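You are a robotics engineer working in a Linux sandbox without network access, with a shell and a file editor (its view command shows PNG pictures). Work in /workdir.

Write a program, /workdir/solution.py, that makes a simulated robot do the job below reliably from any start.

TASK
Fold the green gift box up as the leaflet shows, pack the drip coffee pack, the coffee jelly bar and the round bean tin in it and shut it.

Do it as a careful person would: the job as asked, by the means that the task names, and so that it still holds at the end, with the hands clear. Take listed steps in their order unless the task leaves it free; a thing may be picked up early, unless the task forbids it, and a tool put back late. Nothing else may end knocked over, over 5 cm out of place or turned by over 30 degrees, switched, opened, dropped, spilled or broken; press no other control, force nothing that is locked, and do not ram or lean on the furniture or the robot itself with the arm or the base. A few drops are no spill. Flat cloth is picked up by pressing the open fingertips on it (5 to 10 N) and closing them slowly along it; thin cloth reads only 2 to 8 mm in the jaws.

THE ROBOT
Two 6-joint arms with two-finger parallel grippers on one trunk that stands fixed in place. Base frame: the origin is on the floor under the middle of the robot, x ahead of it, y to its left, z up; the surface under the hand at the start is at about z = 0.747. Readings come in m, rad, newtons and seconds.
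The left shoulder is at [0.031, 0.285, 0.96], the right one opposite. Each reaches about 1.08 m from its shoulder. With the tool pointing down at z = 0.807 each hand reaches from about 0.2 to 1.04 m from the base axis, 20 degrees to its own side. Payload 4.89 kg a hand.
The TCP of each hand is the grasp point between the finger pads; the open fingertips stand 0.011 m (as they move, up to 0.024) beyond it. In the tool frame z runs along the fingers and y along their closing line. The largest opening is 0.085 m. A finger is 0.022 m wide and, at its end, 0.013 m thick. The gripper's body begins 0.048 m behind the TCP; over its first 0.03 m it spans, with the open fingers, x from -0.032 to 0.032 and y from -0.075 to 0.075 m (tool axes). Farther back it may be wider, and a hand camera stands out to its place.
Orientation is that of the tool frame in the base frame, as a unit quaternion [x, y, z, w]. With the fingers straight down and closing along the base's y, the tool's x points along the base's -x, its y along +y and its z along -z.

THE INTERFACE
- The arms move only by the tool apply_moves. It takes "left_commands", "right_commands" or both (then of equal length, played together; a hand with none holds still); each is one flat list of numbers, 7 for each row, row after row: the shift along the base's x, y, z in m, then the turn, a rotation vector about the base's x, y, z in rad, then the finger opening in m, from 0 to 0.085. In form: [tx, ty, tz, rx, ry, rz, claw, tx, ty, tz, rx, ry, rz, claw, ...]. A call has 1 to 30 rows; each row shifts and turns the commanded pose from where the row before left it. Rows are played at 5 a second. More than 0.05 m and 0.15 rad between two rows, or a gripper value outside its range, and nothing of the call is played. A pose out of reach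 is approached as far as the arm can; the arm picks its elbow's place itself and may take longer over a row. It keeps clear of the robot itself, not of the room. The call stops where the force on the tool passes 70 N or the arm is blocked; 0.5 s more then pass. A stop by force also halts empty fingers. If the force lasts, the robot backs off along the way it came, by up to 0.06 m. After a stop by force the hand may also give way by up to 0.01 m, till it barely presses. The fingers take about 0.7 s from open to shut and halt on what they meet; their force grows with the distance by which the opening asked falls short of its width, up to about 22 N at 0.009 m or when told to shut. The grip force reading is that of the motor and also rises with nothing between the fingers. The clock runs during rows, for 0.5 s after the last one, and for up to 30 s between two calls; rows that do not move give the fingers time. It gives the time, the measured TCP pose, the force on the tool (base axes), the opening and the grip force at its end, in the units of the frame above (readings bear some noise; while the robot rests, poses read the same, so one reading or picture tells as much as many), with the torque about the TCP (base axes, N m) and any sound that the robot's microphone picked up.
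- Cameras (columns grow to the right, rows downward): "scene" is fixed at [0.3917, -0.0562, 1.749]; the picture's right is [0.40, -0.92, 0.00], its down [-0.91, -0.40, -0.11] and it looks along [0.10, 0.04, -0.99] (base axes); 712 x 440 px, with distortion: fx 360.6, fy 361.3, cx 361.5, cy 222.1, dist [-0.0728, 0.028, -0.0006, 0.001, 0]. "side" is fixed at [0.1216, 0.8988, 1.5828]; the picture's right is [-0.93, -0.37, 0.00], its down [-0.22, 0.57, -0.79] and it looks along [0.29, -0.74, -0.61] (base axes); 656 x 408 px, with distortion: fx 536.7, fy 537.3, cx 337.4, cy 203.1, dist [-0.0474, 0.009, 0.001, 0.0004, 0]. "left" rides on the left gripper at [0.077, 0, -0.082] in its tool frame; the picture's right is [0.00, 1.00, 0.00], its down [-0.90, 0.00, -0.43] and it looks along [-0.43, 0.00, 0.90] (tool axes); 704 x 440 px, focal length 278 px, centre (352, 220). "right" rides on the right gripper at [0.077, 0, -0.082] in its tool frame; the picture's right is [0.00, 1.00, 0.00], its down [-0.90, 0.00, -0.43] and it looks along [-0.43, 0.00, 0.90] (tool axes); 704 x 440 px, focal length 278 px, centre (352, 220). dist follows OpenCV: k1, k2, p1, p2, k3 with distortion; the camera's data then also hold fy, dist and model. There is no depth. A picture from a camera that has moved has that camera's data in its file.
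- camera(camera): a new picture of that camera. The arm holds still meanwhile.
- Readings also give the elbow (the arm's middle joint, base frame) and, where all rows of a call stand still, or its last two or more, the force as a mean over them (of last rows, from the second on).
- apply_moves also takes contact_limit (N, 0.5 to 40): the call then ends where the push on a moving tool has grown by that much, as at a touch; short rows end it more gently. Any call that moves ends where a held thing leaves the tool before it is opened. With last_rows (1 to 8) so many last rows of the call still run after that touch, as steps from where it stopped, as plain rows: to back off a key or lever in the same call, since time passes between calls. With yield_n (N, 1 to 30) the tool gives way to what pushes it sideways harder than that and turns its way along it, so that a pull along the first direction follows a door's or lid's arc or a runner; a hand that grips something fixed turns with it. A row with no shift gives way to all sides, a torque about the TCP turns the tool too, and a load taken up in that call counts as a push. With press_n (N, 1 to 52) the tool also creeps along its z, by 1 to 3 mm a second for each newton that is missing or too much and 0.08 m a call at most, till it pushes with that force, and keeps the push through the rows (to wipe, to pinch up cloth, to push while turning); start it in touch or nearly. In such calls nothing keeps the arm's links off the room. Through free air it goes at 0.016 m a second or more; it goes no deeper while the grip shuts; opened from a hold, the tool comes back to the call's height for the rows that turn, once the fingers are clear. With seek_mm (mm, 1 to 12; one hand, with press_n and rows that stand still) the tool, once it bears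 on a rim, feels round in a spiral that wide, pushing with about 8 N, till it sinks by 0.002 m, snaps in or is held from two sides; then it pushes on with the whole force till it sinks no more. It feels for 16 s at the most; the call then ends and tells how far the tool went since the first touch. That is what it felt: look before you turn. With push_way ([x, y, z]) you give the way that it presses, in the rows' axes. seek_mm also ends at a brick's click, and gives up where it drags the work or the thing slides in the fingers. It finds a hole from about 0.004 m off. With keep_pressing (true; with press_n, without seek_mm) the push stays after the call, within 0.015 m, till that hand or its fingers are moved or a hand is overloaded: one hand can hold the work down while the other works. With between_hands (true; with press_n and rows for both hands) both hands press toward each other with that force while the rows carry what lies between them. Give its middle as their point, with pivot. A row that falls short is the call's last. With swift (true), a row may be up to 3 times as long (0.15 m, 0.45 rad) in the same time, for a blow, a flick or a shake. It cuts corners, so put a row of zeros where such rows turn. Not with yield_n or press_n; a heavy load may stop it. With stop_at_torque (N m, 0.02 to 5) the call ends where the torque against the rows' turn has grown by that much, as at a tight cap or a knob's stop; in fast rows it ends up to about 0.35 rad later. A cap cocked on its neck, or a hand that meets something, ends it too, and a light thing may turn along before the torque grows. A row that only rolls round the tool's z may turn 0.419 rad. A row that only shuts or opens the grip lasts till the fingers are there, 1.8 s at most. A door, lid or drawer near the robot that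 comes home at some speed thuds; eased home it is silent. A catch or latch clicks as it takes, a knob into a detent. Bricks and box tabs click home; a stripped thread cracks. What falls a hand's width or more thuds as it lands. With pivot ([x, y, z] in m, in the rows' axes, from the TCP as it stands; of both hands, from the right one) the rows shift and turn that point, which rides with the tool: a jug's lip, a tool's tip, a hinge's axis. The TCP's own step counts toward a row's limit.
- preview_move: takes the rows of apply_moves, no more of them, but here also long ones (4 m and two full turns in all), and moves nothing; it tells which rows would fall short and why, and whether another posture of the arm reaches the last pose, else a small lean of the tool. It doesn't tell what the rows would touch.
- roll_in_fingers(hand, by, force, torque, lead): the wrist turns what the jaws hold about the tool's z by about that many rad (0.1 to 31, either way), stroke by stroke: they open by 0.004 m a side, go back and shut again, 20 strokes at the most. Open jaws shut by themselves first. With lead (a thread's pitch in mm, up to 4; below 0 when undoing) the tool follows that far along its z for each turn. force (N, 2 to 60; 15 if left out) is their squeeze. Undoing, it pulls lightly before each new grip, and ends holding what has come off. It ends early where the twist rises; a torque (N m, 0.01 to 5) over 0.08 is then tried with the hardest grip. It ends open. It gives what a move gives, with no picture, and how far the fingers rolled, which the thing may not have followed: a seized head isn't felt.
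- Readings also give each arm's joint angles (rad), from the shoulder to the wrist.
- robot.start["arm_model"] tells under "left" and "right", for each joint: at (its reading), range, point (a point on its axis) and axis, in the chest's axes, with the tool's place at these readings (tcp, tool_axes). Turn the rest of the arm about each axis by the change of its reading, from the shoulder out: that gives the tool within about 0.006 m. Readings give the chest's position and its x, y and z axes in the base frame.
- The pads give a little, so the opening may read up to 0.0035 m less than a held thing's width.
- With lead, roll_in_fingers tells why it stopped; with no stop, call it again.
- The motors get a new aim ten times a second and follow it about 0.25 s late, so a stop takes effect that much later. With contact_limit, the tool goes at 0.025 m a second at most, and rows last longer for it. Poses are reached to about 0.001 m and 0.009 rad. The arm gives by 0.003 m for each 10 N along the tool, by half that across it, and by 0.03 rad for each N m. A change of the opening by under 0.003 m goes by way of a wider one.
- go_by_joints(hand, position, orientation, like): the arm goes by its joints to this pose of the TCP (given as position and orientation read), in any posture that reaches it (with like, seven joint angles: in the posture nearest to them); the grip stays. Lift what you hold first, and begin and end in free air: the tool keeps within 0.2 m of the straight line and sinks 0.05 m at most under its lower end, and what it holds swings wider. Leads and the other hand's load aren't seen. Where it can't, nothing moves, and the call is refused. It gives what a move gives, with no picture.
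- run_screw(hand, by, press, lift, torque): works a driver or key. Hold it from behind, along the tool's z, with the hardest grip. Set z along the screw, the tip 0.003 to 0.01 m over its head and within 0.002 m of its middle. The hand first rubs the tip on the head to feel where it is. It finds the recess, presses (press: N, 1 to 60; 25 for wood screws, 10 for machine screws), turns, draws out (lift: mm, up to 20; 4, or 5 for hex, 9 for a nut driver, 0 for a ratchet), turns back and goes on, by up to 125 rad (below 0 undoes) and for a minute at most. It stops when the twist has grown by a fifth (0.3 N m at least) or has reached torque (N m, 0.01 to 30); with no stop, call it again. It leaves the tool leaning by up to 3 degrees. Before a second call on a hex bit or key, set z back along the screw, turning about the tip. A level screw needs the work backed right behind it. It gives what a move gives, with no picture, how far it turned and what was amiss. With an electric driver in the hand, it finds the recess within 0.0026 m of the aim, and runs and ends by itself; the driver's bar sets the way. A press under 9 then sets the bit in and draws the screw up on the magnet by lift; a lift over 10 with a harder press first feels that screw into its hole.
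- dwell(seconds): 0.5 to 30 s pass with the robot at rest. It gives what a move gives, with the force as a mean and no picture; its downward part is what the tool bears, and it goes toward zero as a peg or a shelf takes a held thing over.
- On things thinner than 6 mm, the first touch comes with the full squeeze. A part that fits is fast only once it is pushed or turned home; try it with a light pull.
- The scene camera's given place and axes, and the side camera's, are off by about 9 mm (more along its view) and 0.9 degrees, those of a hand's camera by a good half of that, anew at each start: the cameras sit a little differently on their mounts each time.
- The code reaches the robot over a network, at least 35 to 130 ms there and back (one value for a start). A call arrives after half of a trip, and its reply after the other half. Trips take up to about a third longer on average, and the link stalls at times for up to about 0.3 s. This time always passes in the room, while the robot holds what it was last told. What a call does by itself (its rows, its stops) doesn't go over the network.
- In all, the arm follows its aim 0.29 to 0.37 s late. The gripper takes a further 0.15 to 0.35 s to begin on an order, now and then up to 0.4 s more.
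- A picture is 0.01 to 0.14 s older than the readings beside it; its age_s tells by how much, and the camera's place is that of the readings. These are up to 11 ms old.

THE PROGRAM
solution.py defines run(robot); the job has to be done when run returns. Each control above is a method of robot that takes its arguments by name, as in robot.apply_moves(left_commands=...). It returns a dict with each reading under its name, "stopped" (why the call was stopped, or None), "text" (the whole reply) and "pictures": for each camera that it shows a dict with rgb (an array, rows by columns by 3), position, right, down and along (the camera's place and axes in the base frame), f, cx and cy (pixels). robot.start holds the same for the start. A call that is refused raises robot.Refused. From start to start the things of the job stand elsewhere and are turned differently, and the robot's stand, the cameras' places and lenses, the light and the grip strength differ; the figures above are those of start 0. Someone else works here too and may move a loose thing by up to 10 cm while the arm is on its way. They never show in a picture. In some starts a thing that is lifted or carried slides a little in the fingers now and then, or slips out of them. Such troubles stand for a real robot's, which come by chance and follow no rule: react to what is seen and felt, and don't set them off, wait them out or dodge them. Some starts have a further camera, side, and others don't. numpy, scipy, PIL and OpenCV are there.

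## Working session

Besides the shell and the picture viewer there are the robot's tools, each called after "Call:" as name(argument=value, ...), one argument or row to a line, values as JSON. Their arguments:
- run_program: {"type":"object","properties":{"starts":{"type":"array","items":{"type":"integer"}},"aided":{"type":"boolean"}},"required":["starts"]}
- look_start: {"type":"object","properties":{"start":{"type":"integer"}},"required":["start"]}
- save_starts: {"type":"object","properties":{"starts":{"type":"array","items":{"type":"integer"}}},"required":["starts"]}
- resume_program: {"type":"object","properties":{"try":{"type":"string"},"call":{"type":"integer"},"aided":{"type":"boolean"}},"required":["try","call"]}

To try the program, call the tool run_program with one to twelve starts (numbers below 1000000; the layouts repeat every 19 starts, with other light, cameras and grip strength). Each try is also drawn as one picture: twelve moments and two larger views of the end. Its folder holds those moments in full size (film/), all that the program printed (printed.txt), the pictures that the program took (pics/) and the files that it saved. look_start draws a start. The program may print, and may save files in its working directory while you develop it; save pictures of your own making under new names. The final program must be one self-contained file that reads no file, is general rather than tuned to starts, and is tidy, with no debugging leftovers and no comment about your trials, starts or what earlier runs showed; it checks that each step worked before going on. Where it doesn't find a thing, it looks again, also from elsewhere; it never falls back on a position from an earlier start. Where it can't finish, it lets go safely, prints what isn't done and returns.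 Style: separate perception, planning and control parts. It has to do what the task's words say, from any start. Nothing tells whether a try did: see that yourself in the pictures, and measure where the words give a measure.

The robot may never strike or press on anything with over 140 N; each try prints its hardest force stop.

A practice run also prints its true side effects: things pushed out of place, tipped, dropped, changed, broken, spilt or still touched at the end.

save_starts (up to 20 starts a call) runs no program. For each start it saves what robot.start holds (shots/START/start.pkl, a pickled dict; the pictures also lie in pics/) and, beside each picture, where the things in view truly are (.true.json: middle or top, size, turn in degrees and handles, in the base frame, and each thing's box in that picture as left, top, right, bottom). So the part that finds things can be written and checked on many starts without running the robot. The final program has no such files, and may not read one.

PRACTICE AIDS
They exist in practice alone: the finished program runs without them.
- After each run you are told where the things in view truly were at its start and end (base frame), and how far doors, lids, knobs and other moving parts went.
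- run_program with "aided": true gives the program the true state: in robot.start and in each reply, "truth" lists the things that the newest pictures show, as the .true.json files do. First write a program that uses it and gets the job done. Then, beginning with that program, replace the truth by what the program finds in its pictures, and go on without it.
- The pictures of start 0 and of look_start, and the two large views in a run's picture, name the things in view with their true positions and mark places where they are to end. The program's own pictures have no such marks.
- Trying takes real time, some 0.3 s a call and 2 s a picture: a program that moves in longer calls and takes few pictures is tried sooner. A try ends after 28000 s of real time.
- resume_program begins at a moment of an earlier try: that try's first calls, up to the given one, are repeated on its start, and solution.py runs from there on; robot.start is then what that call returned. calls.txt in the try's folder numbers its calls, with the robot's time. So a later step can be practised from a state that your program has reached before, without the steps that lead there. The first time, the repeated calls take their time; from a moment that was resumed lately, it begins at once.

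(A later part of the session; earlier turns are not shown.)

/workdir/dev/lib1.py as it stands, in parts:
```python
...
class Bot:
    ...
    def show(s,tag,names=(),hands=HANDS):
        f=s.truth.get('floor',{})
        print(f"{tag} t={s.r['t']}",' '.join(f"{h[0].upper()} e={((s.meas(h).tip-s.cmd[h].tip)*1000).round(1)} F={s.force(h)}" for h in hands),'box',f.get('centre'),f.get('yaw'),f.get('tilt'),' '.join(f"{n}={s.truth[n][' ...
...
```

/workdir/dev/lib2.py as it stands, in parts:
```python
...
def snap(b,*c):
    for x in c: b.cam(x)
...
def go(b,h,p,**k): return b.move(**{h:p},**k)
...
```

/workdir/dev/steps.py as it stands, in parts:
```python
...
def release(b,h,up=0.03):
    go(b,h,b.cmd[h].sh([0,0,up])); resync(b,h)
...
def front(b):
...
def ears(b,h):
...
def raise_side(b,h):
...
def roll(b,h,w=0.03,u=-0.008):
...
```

```bash
cd /workdir; echo ------; cat dev/lib1.py; echo ------; cat dev/lib2.py; echo ------; cat dev/steps.py; ls runs
```

```text
------
import numpy as np, json
from scipy.spatial.transform import Rotation as R
np.set_printoptions(precision=4,suppress=True,linewidth=200)
A=lambda *a: np.array(a,float)
rad=np.radians
HANDS=('left','right')
TIP=0.024
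def unit(v): v=np.array(v,float); return v/np.linalg.norm(v)
def frame(z,x):
    z=unit(z); x=np.array(x,float); x=unit(x-z*(x@z)); return R.from_matrix(np.c_[x,np.cross(z,x),z])
class P:
    def __init__(s,tip,rot,w=0.0): s.tip=np.array(tip,float); s.rot=rot; s.w=w
    @property
    def tcp(s): return s.tip-s.rot.apply([0,0,TIP])
    def sh(s,d,w=None): return P(s.tip+np.array(d),s.rot,s.w if w is None else w)
    def turn(s,rv,about=None):
        r=R.from_rotvec(rv); c=s.tip if about is None else np.array(about)
        return P(c+r.apply(s.tip-c),r*s.rot,s.w)
def mix(a,b,t):
    return P(a.tip+(b.tip-a.tip)*t,R.from_rotvec((b.rot*a.rot.inv()).as_rotvec()*t)*a.rot,b.w)
class Bot:
    def __init__(s,robot):
        s.robot=robot; s.r=robot.start; s.cmd={h:s.meas(h) for h in HANDS}; s.verbose=False
        for h in HANDS: s.cmd[h].w=0.0 if s.cmd[h].w<0.004 else min(0.085,s.cmd[h].w)
        s.truth={}; s.note(s.r)
    def note(s,r):
        for t in r.get('truth',[]) or []: s.truth[t['name'].replace('green gift box ','').replace('green gift box','floor')]=t
    def meas(s,h):
        rot=R.from_quat(s.r[h+'_orientation']); return P(np.array(s.r[h+'_position'])+rot.apply([0,0,TIP]),rot,s.r[h+'_width'])
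    def force(s,h): return np.array(s.r[h+'_force'])
    def move(s,left=None,right=None,v=0.22,om=0.7,hold=0,**kw):
        paths={h:(p if isinstance(p,list) else [p]) for h,p in zip(HANDS,(left,right)) if p is not None}
        m=max(len(p) for p in paths.values()); seq={h:[s.cmd[h]] for h in paths}
        for i in range(m):
            n=1
            for h,p in paths.items():
                a=seq[h][-1]; b=p[min(i,len(p)-1)]; ang=(b.rot*a.rot.inv()).magnitude()
                n=max(n,int(np.ceil(max((np.linalg.norm(b.tip-a.tip)+ang*TIP*(v>0.15))/(v*0.2),ang/(om*0.2))-1e-6)))
            for h,p in paths.items():
                a=seq[h][-1]; b=p[min(i,len(p)-1)]
                seq[h]+= [mix(a,b,(k+1)/n) for k in range(n)]
        for h in seq: seq[h]+=[seq[h][-1]]*hold
        N=len(next(iter(seq.values())))-1
        for k in range(0,N,30):
            args={}
            for h,q in seq.items():
                q=q[k:k+31]
                args[h+'_commands']=[float(x) for a,b in zip(q,q[1:]) for x in [*(b.tcp-a.tcp),*(b.rot*a.rot.inv()).as_rotvec(),b.w]]
            s.r=s.robot.apply_moves(**args,**kw); s.note(s.r)
            for h,q in seq.items(): s.cmd[h]=q[min(k+30,N)]
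            if s.r['stopped'] or 'press_n' in kw or 'out of reach' in s.r['text']:
                for h in seq:
                    w=s.cmd[h].w; s.cmd[h]=s.meas(h); s.cmd[h].w=w
            if s.r['stopped']:
                if 'as much as was asked' not in s.r['stopped']: print('STOP',s.r['stopped'])
                break
        for l in s.r['text'].split('\n'):
            if l.split(':')[0].split('_')[0] not in('t','left','right','chest position','chest axes','stops so far') and 'joints allow' not in l and 'as much as was asked' not in l: print('   >>',l[:300])
        return s.r['stopped']
    def cam(s,c):
        r=s.robot.camera(camera=c); s.note(r); return r['pictures'][c]
    def show(s,tag,names=(),hands=HANDS):
        f=s.truth.get('floor',{})
        print(f"{tag} t={s.r['t']}",' '.join(f"{h[0].upper()} e={((s.meas(h).tip-s.cmd[h].tip)*1000).round(1)} F={s.force(h)}" for h in hands),'box',f.get('centre'),f.get('yaw'),f.get('tilt'),' '.join(f"{n}={s.truth[n]['now']}" for n in names if n in s.truth))
class Box:
    def __init__(s,c,ang): s.c=A(c[0],c[1],0.747); s.R=R.from_rotvec([0,0,ang]); s.ang=ang
    def p(s,u,v,z): return s.c+s.R.apply([u,v,z])
    def d(s,u,v,z): return s.R.apply([u,v,z])
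    def P(s,tip,z=(0,0,-1),x=(-1,0,0),w=0.0): return P(s.p(*tip),s.R*frame(z,x),w)
def truebox(b):
    f=b.truth['floor']; ang=rad(f['yaw']+90)
    for n in('tuck flap','lid'):
        if n in b.truth and abs(b.truth[n]['now'])<1 and abs(b.truth.get('back wall',{'now':0})['now'])<1:
            d=np.array(b.truth[n]['centre'])-f['centre']; ang=np.arctan2(d[1],d[0]); break
    return Box(f['centre'],ang)
import builtins
_log=open('log.txt','a')
def print(*a): builtins.print(*a,file=_log,flush=True)
------
exec(open('/workdir/dev/lib1.py').read())
deg=np.degrees
def ext(w): return float(np.interp(w,[0,0.02,0.04,0.06,0.085],[0.024,0.024,0.0225,0.019,0.011]))
def Rv(ax,d): return R.from_rotvec(unit(ax)*rad(d))
U,V,Z=A(1,0,0),A(0,1,0),A(0,0,1)
SG={'left':1,'right':-1}; OTHER={'left':'right','right':'left'}
def pad(B,pt,rot,w,side=None):
    """pose with the inner bottom edge of the finger on side (box dir) at pt (box coords); rot in box frame"""
    r=B.R*rot; p=B.p(*pt)
    if side is not None:
        y=r.apply([0,1,0]); p=p-y*np.sign(y@B.d(*side))*w/2
    return P(p+r.apply([0,0,TIP-ext(w)]),r,w)
def hold(b,B,h,pt,rot,f=15,w=0.0):
    H=pad(B,pt,rot,w)
    b.move(**{h:[H.sh([0,0,0.1]),H.sh([0,0,0.002])]})
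    b.move(**{h:b.cmd[h]},hold=7,press_n=f,push_way=[0,0,-1],keep_pressing=True)
def snap(b,*c):
    for x in c: b.cam(x)
def loc(B,p): return B.R.inv().apply(p-B.c)
D=frame((0,0,-1),(-1,0,0))
def go(b,h,p,**k): return b.move(**{h:p},**k)
def sync(b,h):
    w=b.cmd[h].w; b.cmd[h]=b.meas(h); b.cmd[h].w=w
def hold(b,B,h,pt,rot,f=15,w=0.0,up=0.1):
    H=pad(B,pt,rot,w)
    go(b,h,[H.sh([0,0,up]),H.sh([0,0,0.012])]); go(b,h,H.sh([0,0,0.002]),v=0.05)
    go(b,h,b.cmd[h],hold=5,press_n=f,push_way=[0,0,-1],keep_pressing=True)
def release(b,h,up=0.025):
    go(b,h,b.cmd[h].sh([0,0,up]),hold=1); sync(b,h)
def arcpt(hinge,d,r,t): return A(*hinge)-A(*d)*r*np.cos(rad(t))+Z*r*np.sin(rad(t))
def touch_edge(b,B,h,edge,d,rot,gap=0.004,up=0.08):
    d=A(*d); p=A(*edge)-d*(0.011+gap)
    go(b,h,[pad(B,p+Z*up,rot,0),pad(B,p+Z*0.012,rot,0)]); go(b,h,pad(B,p+Z*0.003,rot,0),v=0.05)
    go(b,h,b.cmd[h],hold=5,press_n=4); z0=loc(B,b.meas(h).tip)
    go(b,h,b.cmd[h].sh([0,0,-0.0007]),hold=5,press_n=7,push_way=list(B.d(*d))); print('down',z0,'edge',loc(B,b.meas(h).tip),b.force(h))
    return b.cmd[h]
def edge_arc(B,st,d,L,pts):
    d=A(*d); return [st.sh(B.d(*(d*(L-r*np.cos(rad(t)))+Z*r*np.sin(rad(t))))) for t,r in pts]
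def two_stage(B,st,d,L):
    s1=edge_arc(B,st,d,L,[(0,L-0.0012),(8,L-0.0015),(18,L-0.002),(30,L-0.002),(42,L-0.002)])
    rel=edge_arc(B,st,d,L,[(42,L+0.008),(20,L+0.008),(2,L+0.004)])
    s2=edge_arc(B,st,d,L,[(2,L-0.0015),(12,L-0.002),(24,L-0.003),(36,L-0.003),(48,L-0.004),(58,L-0.006)])
    return s1,rel,s2
def jump(b,h,p):
    b.r=b.robot.go_by_joints(hand=h,position=list(map(float,p.tcp)),orientation=list(map(float,p.rot.as_quat())),like=list(b.r[h+'_joint angles'])); b.note(b.r)
    b.cmd[h]=P(p.tip,p.rot,b.cmd[h].w)
def dwell(b,t):
    b.r=b.robot.dwell(seconds=t); b.note(b.r)
------
exec(open('/workdir/dev/lib2.py').read())
def resync(b,h): sync(b,h); jump(b,h,b.cmd[h])
def release(b,h,up=0.03):
    go(b,h,b.cmd[h].sh([0,0,up])); resync(b,h)
def tb(b):
    snap(b,'scene'); f=b.truth['floor']; ang=rad(f['yaw']+90)
    for n1,n2 in(('left wall top','right wall top'),('left outer wall','right outer wall')):
        if n1 in b.truth and n2 in b.truth:
            d=np.array(b.truth[n1]['pivot'])-b.truth[n2]['pivot']; a=np.arctan2(-d[0],d[1])
            if abs(a-ang)<rad(0.7): ang=a; break
    return Box(f['centre'],ang)
def ang(b,n): return b.truth[n]['now']
def edge_lift(b,h,edge,d,L,rot,N,top=0.044,ff=1.4):
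    for i in range(5):
        B=tb(b); a=sum(ang(b,n) for n in N); print('angle',a)
        if a>13: return B
        d=A(*d); st=touch_edge(b,B,h,edge,d,rot,up=0.05 if i else 0.1)
        arc=[st.sh(B.d(*(d*ff*(L-np.sqrt(L*L-z*z))+Z*z))) for z in np.arange(0.0055,top+1e-6,0.0055)]
        go(b,h,arc,hold=7,press_n=8,push_way=list(B.d(*d))); b.show('lift',N,[h])
        go(b,h,pad(B,A(*edge)-d*0.025+Z*0.05,rot,0)); resync(b,h)
    raise SystemExit('lift failed')
def front(b):
    N=['front wall','back wall','lid']
    B=tb(b); h='left'; o='right'; s=1; v0=0.035
    go(b,h,pad(B,(-0.135,v0+0.1,0.2),D,0))
    hold(b,B,o,(0.035,v0-0.01,0.006),Rv(V,15)*Rv(U,30)*D,f=22)
    B=edge_lift(b,h,(-0.12,v0,0),U,0.062,D,N[:1])
    at=lambda r,t: pad(B,arcpt((-0.056,v0,0),U,r,t)-U*0.011,D,0)
    go(b,h,[at(0.072,4),at(0.064,4)]+[at(r,t) for r,t in((0.057,12),(0.057,25),(0.057,38),(0.055,52),(0.048,68),(0.045,85),(0.045,100))],v=0.1,hold=8); b.show('up',N)
    assert ang(b,'front wall')>80
    go(b,h,b.cmd[h].sh(B.d(-0.03,0,0.06))); resync(b,h); b.show('free',N)
    base=Rv(U,-s*30)*frame((0,0,-1),(0,-s,0))
    def flip(phi,psi,w=0.0,r0=0.03):
        f=rad(phi); r=0.112+0.002*min(1,phi/30)
        c=A(0.056-r*np.cos(f),v0,r*np.sin(f)+0.00075); rr=Rv(V,phi+psi-90)
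        return pad(B,c+rr.apply([0,0,r0-0.00075]),rr*base,w)
    go(b,h,[flip(0,70,0.06,0.09),flip(0,70,0.06,0.03)])
    go(b,h,flip(0,70),hold=3); b.show('pinch',N); assert b.r['left_width']>0.0008
    go(b,h,flip(0,90))
    release(b,o)
    go(b,o,b.cmd[o].sh(B.d(0,-0.15,0.1)))
    hold(b,B,o,(0.215,-0.055,0.0095),Rv(V,12)*Rv(U,45)*frame((0,0,-1),V))
    go(b,h,[flip(p,max(90-p,0)) for p in (10,20,30,45,60,75,90,105,120,130,136)],v=0.15); dwell(b,9); snap(b,'scene'); b.show('flip',N+['right front ear','right outer wall'])
    go(b,h,[flip(p,0) for p in (120,105,90)]); b.show('back',N)
    release(b,o); go(b,o,b.cmd[o].sh(B.d(0,-0.2,0.1)))
    go(b,h,[flip(p,90-p) for p in (75,60,45,30,15,0)],v=0.15); snap(b,'scene'); b.show('back',N)
    go(b,h,[flip(0,p) for p in (105,120,136.5)],v=0.1); dwell(b,9); b.show('over',N)
    go(b,h,[flip(0,p) for p in (120,105,90)],v=0.1)
    go(b,h,flip(0,90,0.05),hold=2)
    go(b,h,flip(0,90,0.05,0.14)); snap(b,'scene'); b.show('free',N)
def ear_path(B,s,e,th,top=130,z=0.02,r=0.034):
    """e=-1 front, +1 back; th wall angle"""
    t=rad(th); n=A(-e*np.sin(t),0,np.cos(t)); out=[]
    for om in (-18,0,22,45,67,90,110,top):
        w=rad(om); nrm=-n*np.cos(w)+V*s*np.sin(w)
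        c=A(e*(0.056+z/np.tan(t)),s*0.0885,z); dirn=A(-e*np.sin(w),s*np.cos(w),0)
        m=unit(nrm*A(1,1,0)); dirn=np.cross(Z,m); dirn*=np.sign(dirn@A(-e*np.sin(w),s*np.cos(w),0))
        sup=0.011*abs(m[0])+0.0065*abs(m[1])+0.00075
        if om<0: out.append(pad(B,A(e*(0.056+0.062*np.cos(t)+0.022),s*(0.0885+r),z),D,0))
        else: out.append(pad(B,c+dirn*r+m*sup,D,0))
    return out
def ears(b,h):
    s=SG[h]; o=OTHER[h]; B=tb(b); N=['front wall','back wall',h+' front ear',h+' back ear',h+' lid wing']
    go(b,h,pad(B,(-0.05,s*0.25,0.2),D,0))
    go(b,o,pad(B,(0,-s*0.1,0.18),Rv(U,s*35)*D,0))
    hold(b,B,o,(-0.005,-s*0.03,0.0055),Rv(V,-5)*Rv(U,s*35)*D)
    for e,nm in((-1,'front wall'),(1,'back wall')):
        p=ear_path(B,s,e,ang(b,nm)); k=len(p)
        p=[q.turn(B.d(*(U*-s*rad(l))),None) for q,l in zip(p,np.linspace(45 if e>0 else 15,15,k))]
        go(b,h,[p[0].sh(B.d(0,s*0.06,0.1)),p[0].sh(B.d(0,s*0.04,0.01)),p[0]])
        go(b,h,p[1:],v=0.1); dwell(b,5); snap(b,'scene'); b.show('ear',N)
        go(b,h,[p[-2],p[-3],p[-4].sh(B.d(0,s*0.01,0.01)),p[-4].sh(B.d(-e*0.02,s*0.06,0.08))]); b.show('free',N,[h])
def raise_side(b,h):
    s=SG[h]; B=tb(b); N=['front wall','back wall']+[h+x for x in(' front ear',' back ear',' outer wall',' wall top',' inner wall')]
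    d=-V*s; rot=frame((0,0,-1),d); L=0.063
    B=edge_lift(b,h,(0,s*0.222,0),d,L,rot,N[-3:])
    def at(r,t,l):
        rr=Rv(U,-s*l)*rot; return pad(B,arcpt((0,s*0.0905,0),d,r,t)-rr.apply([0.011,0,0]),rr,0)
    go(b,h,[at(0.15,8,25),at(0.14,3.5,25),at(0.125,4,25),at(0.112,12,28),at(0.10,18,34),at(0.085,18,40),at(0.078,28,42),at(0.072,42,42)],v=0.1); b.show('mid',N,[h])
    go(b,h,[at(0.055,60,40),at(0.047,75,35),at(0.047,91,30)],v=0.1); dwell(b,5); snap(b,'scene'); b.show('up',N,[h])
    go(b,h,[at(0.047,70,35),at(0.06,45,42),at(0.14,20,42)]); resync(b,h); b.show('free',N,[h])
def roll(b,h,w=0.03,u=-0.008):
    s=SG[h]; B=tb(b); N=['front wall','back wall']+[h+x for x in(' front ear',' back ear',' outer wall',' wall top',' inner wall')]
    def at(g,w=w,dv=0,dz=0):
        a=min((w-0.006)/2/np.cos(rad(g/2)),0.044); l=90-g/2
        return pad(B,A(u,s*(0.0915+dv),0.066-a+dz),Rv(U,-s*min(l,55))*D,w,V*s)
    go(b,h,[at(70,dv=0.1,dz=0.04),at(70,dv=0.07,dz=-0.01)])
    go(b,h,[at(70,dv=0.03,dz=-0.004),at(70)],v=0.08); snap(b,'scene'); b.show('g70',N,[h])
    go(b,h,[at(90),at(110)],v=0.08); b.show('g110',N,[h])
    go(b,h,[at(130),at(150)],v=0.08); snap(b,'scene'); b.show('g150',N,[h])
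    G=pad(B,(u,s*0.0885,0.022),D,0.016)
    go(b,h,G,v=0.03,hold=2); b.show('near',N,[h]); print(b.r[h+'_width'])
    go(b,h,pad(B,(u,s*0.088,0.022),D,0),hold=4); snap(b,'scene',OTHER[h]); b.show('shut',N,[h]); print(b.r[h+'_width'])
002_start0
003_start0
004_start0
005_start1
006_start9
007_start9
008_start9
009_start9
010_start9
011_start0
012_start2
013_start2
014_start15
015_start15
016_start15
017_start15
018_start15
019_start15
020_start15
021_start15
022_start15
```

View /workdir/start0/pics/000_scene.png

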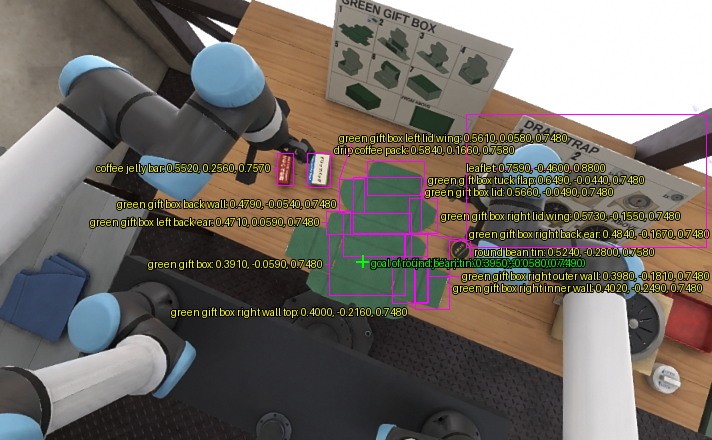

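```bash
cd /workdir; cat > solution.py <<'E'
exec(open('/workdir/dev/steps.py').read())
def run(robot):
    b=Bot(robot)
    front(b); ears(b,'left'); release(b,'right',0.12); ears(b,'right'); raise_side(b,'right'); roll(b,'right')
    h='right'; go(b,h,b.cmd[h].sh([0,0,0],0.04),hold=3); go(b,h,b.cmd[h].sh([0,-0.02,0.15])); snap(b,'scene',h)
    b.show('end',['front wall','back wall']+[h+x for x in(' front ear',' back ear',' outer wall',' wall top',' inner wall')])
E
cat dev/last.sh
```

```text
#!/bin/bash
d=$(ls -d /workdir/runs/*/ | sort | tail -${1:-1} | head -1); echo $d; cat $d/log.txt; cat $d/printed.txt | tail -15
```

Call:
run_program(
  starts=[15],
  aided=true,
)

```text
start 15: the program ran to its end; ended at 213 s after 122 calls; force stops 0; side effects: trap leaflet was pushed out of place; gift is still touched; picture: runs/023_start15/film.png
truly, at the start (base frame, m): green gift box middle [0.583, 0.046, 0.748], turned -78.0 degrees; drip coffee pack middle [0.548, 0.461, 0.758], turned -125.0 degrees; green gift box inside top [0.587, 0.047, 0.749], turned -78.0 degrees; coffee jelly bar middle [0.465, 0.262, 0.757], turned -102.0 degrees; round bean tin middle [0.531, -0.242, 0.758], turned 24.0 degrees; green gift box right front ear middle [0.521, -0.082, 0.748], turned to -0.0 degrees (shut 90.0, open 0.0); green gift box right outer wall middle [0.608, -0.074, 0.748], turned to -0.0 degrees (shut 90.0, open 0.0); green gift box right wall top middle [0.615, -0.108, 0.748], turned to 0.0 degrees (shut 90.0, open 0.0); green gift box right inner wall middle [0.622, -0.141, 0.748], turned to 0.0 degrees (shut 90.0, open 0.0); green gift box front wall middle [0.497, 0.028, 0.748], turned to 0.0 degrees (shut 90.0, open 0.0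); green gift box right back ear middle [0.691, -0.047, 0.748], turned to 0.0 degrees (shut 90.0, open 0.0); green gift box back wall middle [0.669, 0.064, 0.748], turned to -0.0 degrees (shut 90.0, open 0.0); green gift box left inner wall middle [0.544, 0.233, 0.748], turned to 0.0 degrees (shut 90.0, open 0.0); green gift box right lid wing middle [0.777, -0.023, 0.748], turned to 0.0 degrees (shut 90.0, open 0.0); green gift box left front ear middle [0.475, 0.14, 0.748], turned to -0.0 degrees (shut 90.0, open 0.0); green gift box left wall top middle [0.551, 0.2, 0.748], turned to 0.0 degrees (shut 90.0, open 0.0)
truly, at the end (base frame, m): green gift box middle [0.623, 0.047, 0.748], turned -78.0 degrees; drip coffee pack middle [0.548, 0.461, 0.758], turned -125.0 degrees; green gift box inside top [0.627, 0.048, 0.749], turned -78.0 degrees; coffee jelly bar middle [0.465, 0.262, 0.757], turned -102.0 degrees; round bean tin middle [0.531, -0.242, 0.758], turned 24.0 degrees; green gift box front wall middle [0.563, 0.035, 0.779], turned to 80.0 degrees (shut 90.0, open 0.0); green gift box left front ear middle [0.543, 0.146, 0.778], turned to 7.4 degrees (shut 90.0, open 0.0); green gift box left outer wall middle [0.598, 0.168, 0.748], turned to 0.2 degrees (shut 90.0, open 0.0); green gift box back wall middle [0.691, 0.061, 0.777], turned to 65.4 degrees (shut 90.0, open 0.0); green gift box left back ear middle [0.667, 0.172, 0.776], turned to 0.1 degrees (shut 90.0, open 0.0); green gift box left wall top middle [0.591, 0.201, 0.748], turned to 0.7 degrees (shut 90.0, open 0.0); green gift box right lid wing middle [0.748, -0.036, 0.857], turned to 0.2 degrees (shut 90.0, open 0.0); green gift box lid middle [0.726, 0.069, 0.856], turned to -0.2 degrees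 (shut 90.0, open 0.0); green gift box left inner wall middle [0.584, 0.234, 0.749], turned to -0.0 degrees (shut 90.0, open 0.0); green gift box right front ear middle [0.588, -0.076, 0.778], turned to 4.7 degrees (shut 90.0, open 0.0); green gift box left lid wing middle [0.705, 0.173, 0.857], turned to 0.0 degrees (shut 90.0, open 0.0)
truly, parts that move: green gift box right front ear turns from 90 (shut) to 0 (open) degrees: -0 at the start, -0 to 16.9 on the way, 4.7 at the end; green gift box right outer wall turns from 90 (shut) to 0 (open) degrees: -0 at the start, -1.3 to 2 on the way, 0.4 at the end; green gift box right wall top turns from 90 (shut) to 0 (open) degrees: 0 at the start, -1.1 to 89.7 on the way, 64.2 at the end; green gift box right inner wall turns from 90 (shut) to 0 (open) degrees: 0 at the start, 0 to 78.6 on the way, 47 at the end; green gift box front wall turns from 90 (shut) to 0 (open) degrees: 0 at the start, 0 to 136.3 on the way, 80 at the end; green gift box right back ear turns from 90 (shut) to 0 (open) degrees: 0 at the start, 0 to 0.2 on the way, 0.2 at the end; green gift box back wall turns from 90 (shut) to 0 (open) degrees: -0 at the start, -0 to 135.3 on the way, 65.4 at the end; green gift box left inner wall turns from 90 (shut) to 0 (open) degrees: 0 at the start, 0 to 0 on the way, -0 at the end
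```

```bash
cd /workdir; dev/last.sh | cut -c1-330
```

```text
/workdir/runs/023_start15/
angle 0.0
down [-0.1354  0.0362 -0.0001] edge [-0.1323  0.0357 -0.0001] [-4.7 -0.3  5.3]
lift t=17.5 L e=[0. 0. 0.] F=[-0.2  0.2 -0.3] box [0.584, 0.046, 0.748] -78.0 0 front wall=11.1
angle 11.1
down [-0.1355  0.0347 -0.0001] edge [-0.1316  0.035  -0.0002] [-2.9 -1.4  6.2]
lift t=28.9 L e=[0. 0. 0.] F=[-3.6 -0.4  2.1] box [0.585, 0.047, 0.748] -78.0 0 front wall=51.0
angle 21.5
up t=35.3 L e=[-1.1 -0.2  0.4] F=[-1.   0.2  1.3] R e=[ 1.6  0.3 -0. ] F=[-2.6 -1.8 23.3] box [0.585, 0.047, 0.748] -78.0 0 front wall=100.7 back wall=0.0 lid=-0.0
free t=37.3 L e=[-0.6 -0.3  0.2] F=[-0.4 -0.8 -0.4] R e=[ 1.7  0.3 -0. ] F=[-1.7 -2.5 22.1] box [0.585, 0.047, 0.748] -78.0 0 front wall=52.7 back wall=0.0 lid=-0.0
pinch t=42.9 L e=[-0.7 -0.3  0.7] F=[-1.  -2.6  0.4] R e=[ 1.7  0.3 -0. ] F=[-1.8 -1.2 22.3] box [0.585, 0.047, 0.748] -78.0 0 front wall=70.0 back wall=0.1 lid=-0.0
flip t=67.0 L e=[-0.4 -0.7  0.3] F=[-0.8  2.9  1.9] R e=[ 1.3 -0.1  0.1] F=[-0.8 -0.6 14. ] box [0.68, 0.065, 0.787] -79.0 135 front wall=0.9 back wall=135.3 lid=-0.0 right front ear=-0.0 right outer wall=-0.5
back t=69.0 L e=[-0.2 -0.7  0.5] F=[-1.   1.  -0.4] R e=[ 1.2 -0.2  0. ] F=[-1.4  0.6 15. ] box [0.64, 0.057, 0.805] -79.0 89 front wall=0.9 back wall=88.1 lid=1.2
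back t=74.7 L e=[-0.4 -0.5  1.1] F=[-0.8 -1.1  4.1] R e=[ 0.2 -0.6 -0.1] F=[-0.7 -0.5 -0.1] box [0.585, 0.046, 0.748] -79.0 0 front wall=90.0 back wall=62.1 lid=0.0
over t=86.3 L e=[ 0.7 -0.3  1.2] F=[0.1 0.4 0.9] R e=[ 0.3 -0.6  0. ] F=[-0.3  0.4  0.5] box [0.585, 0.045, 0.748] -79.0 0 front wall=136.3 back wall=57.7 lid=-0.1
free t=91.0 L e=[ 0.5 -1.   0.8] F=[ 0.  -0.6  0.7] R e=[ 0.2 -0.5 -0.1] F=[-0.8  0.5 -0.1] box [0.585, 0.046, 0.748] -78.0 0 front wall=80.5 back wall=58.6 lid=-0.1
ear t=111.7 L e=[ 0.1 -1.   0.4] F=[-0.7  1.6 -0.6] R e=[ 3.  -2.1 -0. ] F=[ 4.5 -4.  14.1] box [0.606, 0.036, 0.748] -93.0 0 front wall=101.8 back wall=62.8 left front ear=7.6 left back ear=0.1 left lid wing=0.0
free t=113.7 L e=[0.2 0.1 1.2] F=[ 0.4 -0.5  0.5] box [0.606, 0.036, 0.748] -93.0 0 front wall=80.5 back wall=62.8 left front ear=7.8 left back ear=0.1 left lid wing=0.0
ear t=123.8 L e=[ 0.6 -0.6  0.4] F=[-0.8  0.5 -0.1] R e=[ 2.6 -1.7 -0.1] F=[ 2.7 -3.  14.2] box [0.605, 0.036, 0.748] -93.0 0 front wall=80.5 back wall=62.8 left front ear=7.8 left back ear=0.1 left lid wing=0.0
free t=125.8 L e=[ 0.4  0.5 -0. ] F=[-0.3 -0.5  0.2] box [0.605, 0.036, 0.748] -93.0 0 front wall=80.5 back wall=62.8 left front ear=7.8 left back ear=0.1 left lid wing=0.0
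ear t=145.3 L e=[2.  1.6 0.2] F=[ 3.6  5.8 16.4] R e=[-0.7 -0.3  0.2] F=[-2.8 -2.3 -1.2] box [0.624, 0.047, 0.748] -78.0 0 front wall=100.3 back wall=65.4 right front ear=14.7 right back ear=0.1 right lid wing=0.2
free t=147.2 R e=[-0.2  0.5 -0.4] F=[-0.4 -0.4  0.4] box [0.624, 0.047, 0.748] -78.0 0 front wall=80.5 back wall=65.4 right front ear=5.7 right back ear=0.1 right lid wing=0.2
ear t=157.3 L e=[1.7 1.2 0.3] F=[ 4.3  2.5 13.6] R e=[0.  0.4 0.1] F=[-0.4 -1.  -0.3] box [0.624, 0.047, 0.748] -78.0 0 front wall=80.5 back wall=65.4 right front ear=5.7 right back ear=0.1 right lid wing=0.2
free t=159.4 R e=[-0.4 -0.  -0.1] F=[-0.6  1.  -0.4] box [0.624, 0.047, 0.748] -78.0 0 front wall=80.5 back wall=65.4 right front ear=5.7 right back ear=0.1 right lid wing=0.2
angle 1.1
down [ 0.0006 -0.2362  0.    ] edge [ 0.001  -0.2328 -0.0001] [ 1.  -4.1  4.7]
lift t=170.9 R e=[0. 0. 0.] F=[-0.4 -4.9  3.6] box [0.623, 0.047, 0.748] -78.0 0 right outer wall=-0.1 right wall top=13.8 right inner wall=31.1
angle 8.9
down [-0.0011 -0.2365 -0.0002] edge [ 0.0001 -0.2334 -0.0002] [ 0.6 -3.5  6. ]
lift t=182.2 R e=[0. 0. 0.] F=[ 0.2 -1.3  1.3] box [0.623, 0.047, 0.748] -78.0 0 right outer wall=0.0 right wall top=13.8 right inner wall=39.6
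angle 14.899999999999999
mid t=187.1 R e=[-0.6  0.   1.1] F=[ 1.  -1.   0.7] box [0.623, 0.047, 0.748] -78.0 0 front wall=80.5 back wall=65.4 right front ear=5.6 right back ear=0.1 right outer wall=2.0 right wall top=48.6 right inner wall=58.3
up t=194.2 R e=[-0.6 -0.5  0.2] F=[ 0.2 -1.1  0.3] box [0.623, 0.047, 0.748] -78.0 0 front wall=80.2 back wall=65.4 right front ear=5.0 right back ear=0.1 right outer wall=1.9 right wall top=89.7 right inner wall=57.5
free t=196.9 R e=[-0.2  0.2  0.3] F=[0.7 0.2 0.3] box [0.623, 0.047, 0.748] -78.0 0 front wall=80.1 back wall=65.4 right front ear=4.8 right back ear=0.1 right outer wall=0.0 right wall top=50.7 right inner wall=29.9
g70 t=202.1 R e=[-0.5  0.2 -0.2] F=[-0.2  0.7  0.9] box [0.623, 0.047, 0.748] -78.0 0 front wall=80.1 back wall=65.4 right front ear=4.8 right back ear=0.2 right outer wall=0.0 right wall top=88.3 right inner wall=49.4
g110 t=203.6 R e=[-0.1 -0.3  0.8] F=[0.4 0.1 1.8] box [0.623, 0.047, 0.748] -78.0 0 front wall=80.1 back wall=65.4 right front ear=4.8 right back ear=0.2 right outer wall=-0.0 right wall top=83.8 right inner wall=50.3
g150 t=205.1 R e=[-0.5  1.4  2. ] F=[-0.1  3.7  2.8] box [0.623, 0.047, 0.748] -78.0 0 front wall=80.1 back wall=65.4 right front ear=4.8 right back ear=0.2 right outer wall=-0.1 right wall top=71.5 right inner wall=78.6
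near t=206.8 R e=[-0.8 -0.3  0.3] F=[ 0.9  0.1 -0.1] box [0.623, 0.047, 0.748] -78.0 0 front wall=80.0 back wall=65.4 right front ear=4.7 right back ear=0.2 right outer wall=1.8 right wall top=71.4 right inner wall=52.7
0.0164
shut t=208.9 R e=[-0.3 -0.4 -0.1] F=[-0.5  0.   0.6] box [0.623, 0.047, 0.748] -78.0 0 front wall=80.0 back wall=65.4 right front ear=4.7 right back ear=0.2 right outer wall=1.4 right wall top=77.5 right inner wall=57.0
0.0
end t=212.6 L e=[0.9 0.7 0.2] F=[ 1.   2.1 14.1] R e=[ 0.5 -0.1  0.4] F=[-0.3 -0.2  0.1] box [0.623, 0.047, 0.748] -78.0 0 front wall=80.0 back wall=65.4 right front ear=4.7 right back ear=0.2 right outer wall=0.4 right wall top=64.2 right inner wall=47.0
```

View /workdir/runs/023_start15/film.png

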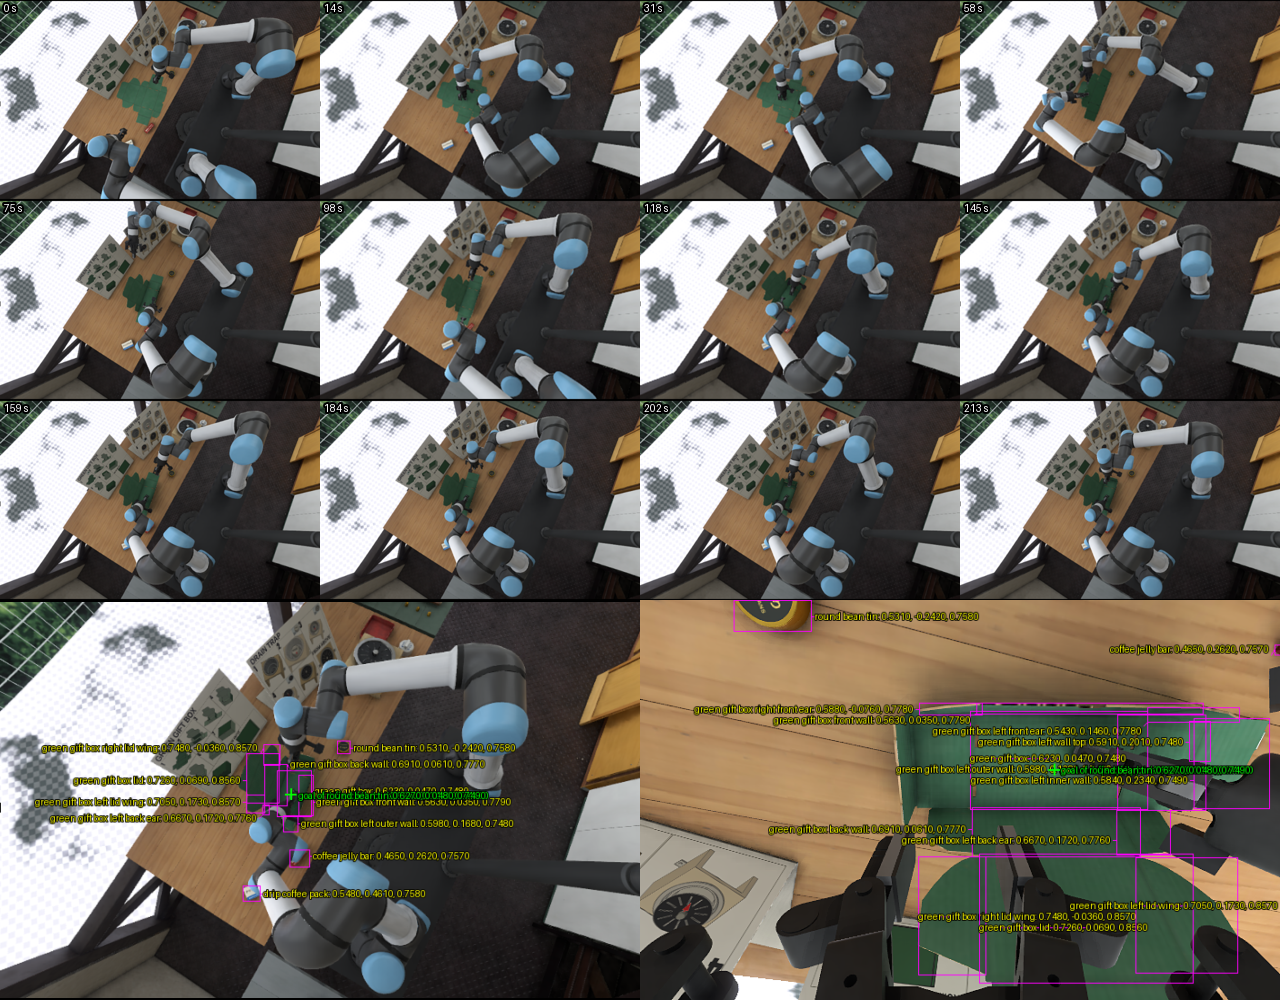

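```bash
cd /workdir; cat runs/023_start15/calls.txt | sed -n 38,56p | cut -c1-150
```

```text
38 69.0 s apply_moves
39 69.9 s apply_moves
40 70.8 s go_by_joints
41 72.8 s apply_moves
42 74.7 s apply_moves
43 74.7 s camera
44 76.8 s apply_moves
45 86.3 s dwell
46 88.4 s apply_moves
47 89.7 s apply_moves
48 91.0 s apply_moves
49 91.0 s camera
50 91.1 s camera
51 94.2 s apply_moves
52 97.6 s apply_moves
53 99.2 s apply_moves
54 100.1 s apply_moves
55 102.0 s apply_moves
56 104.1 s apply_moves
```

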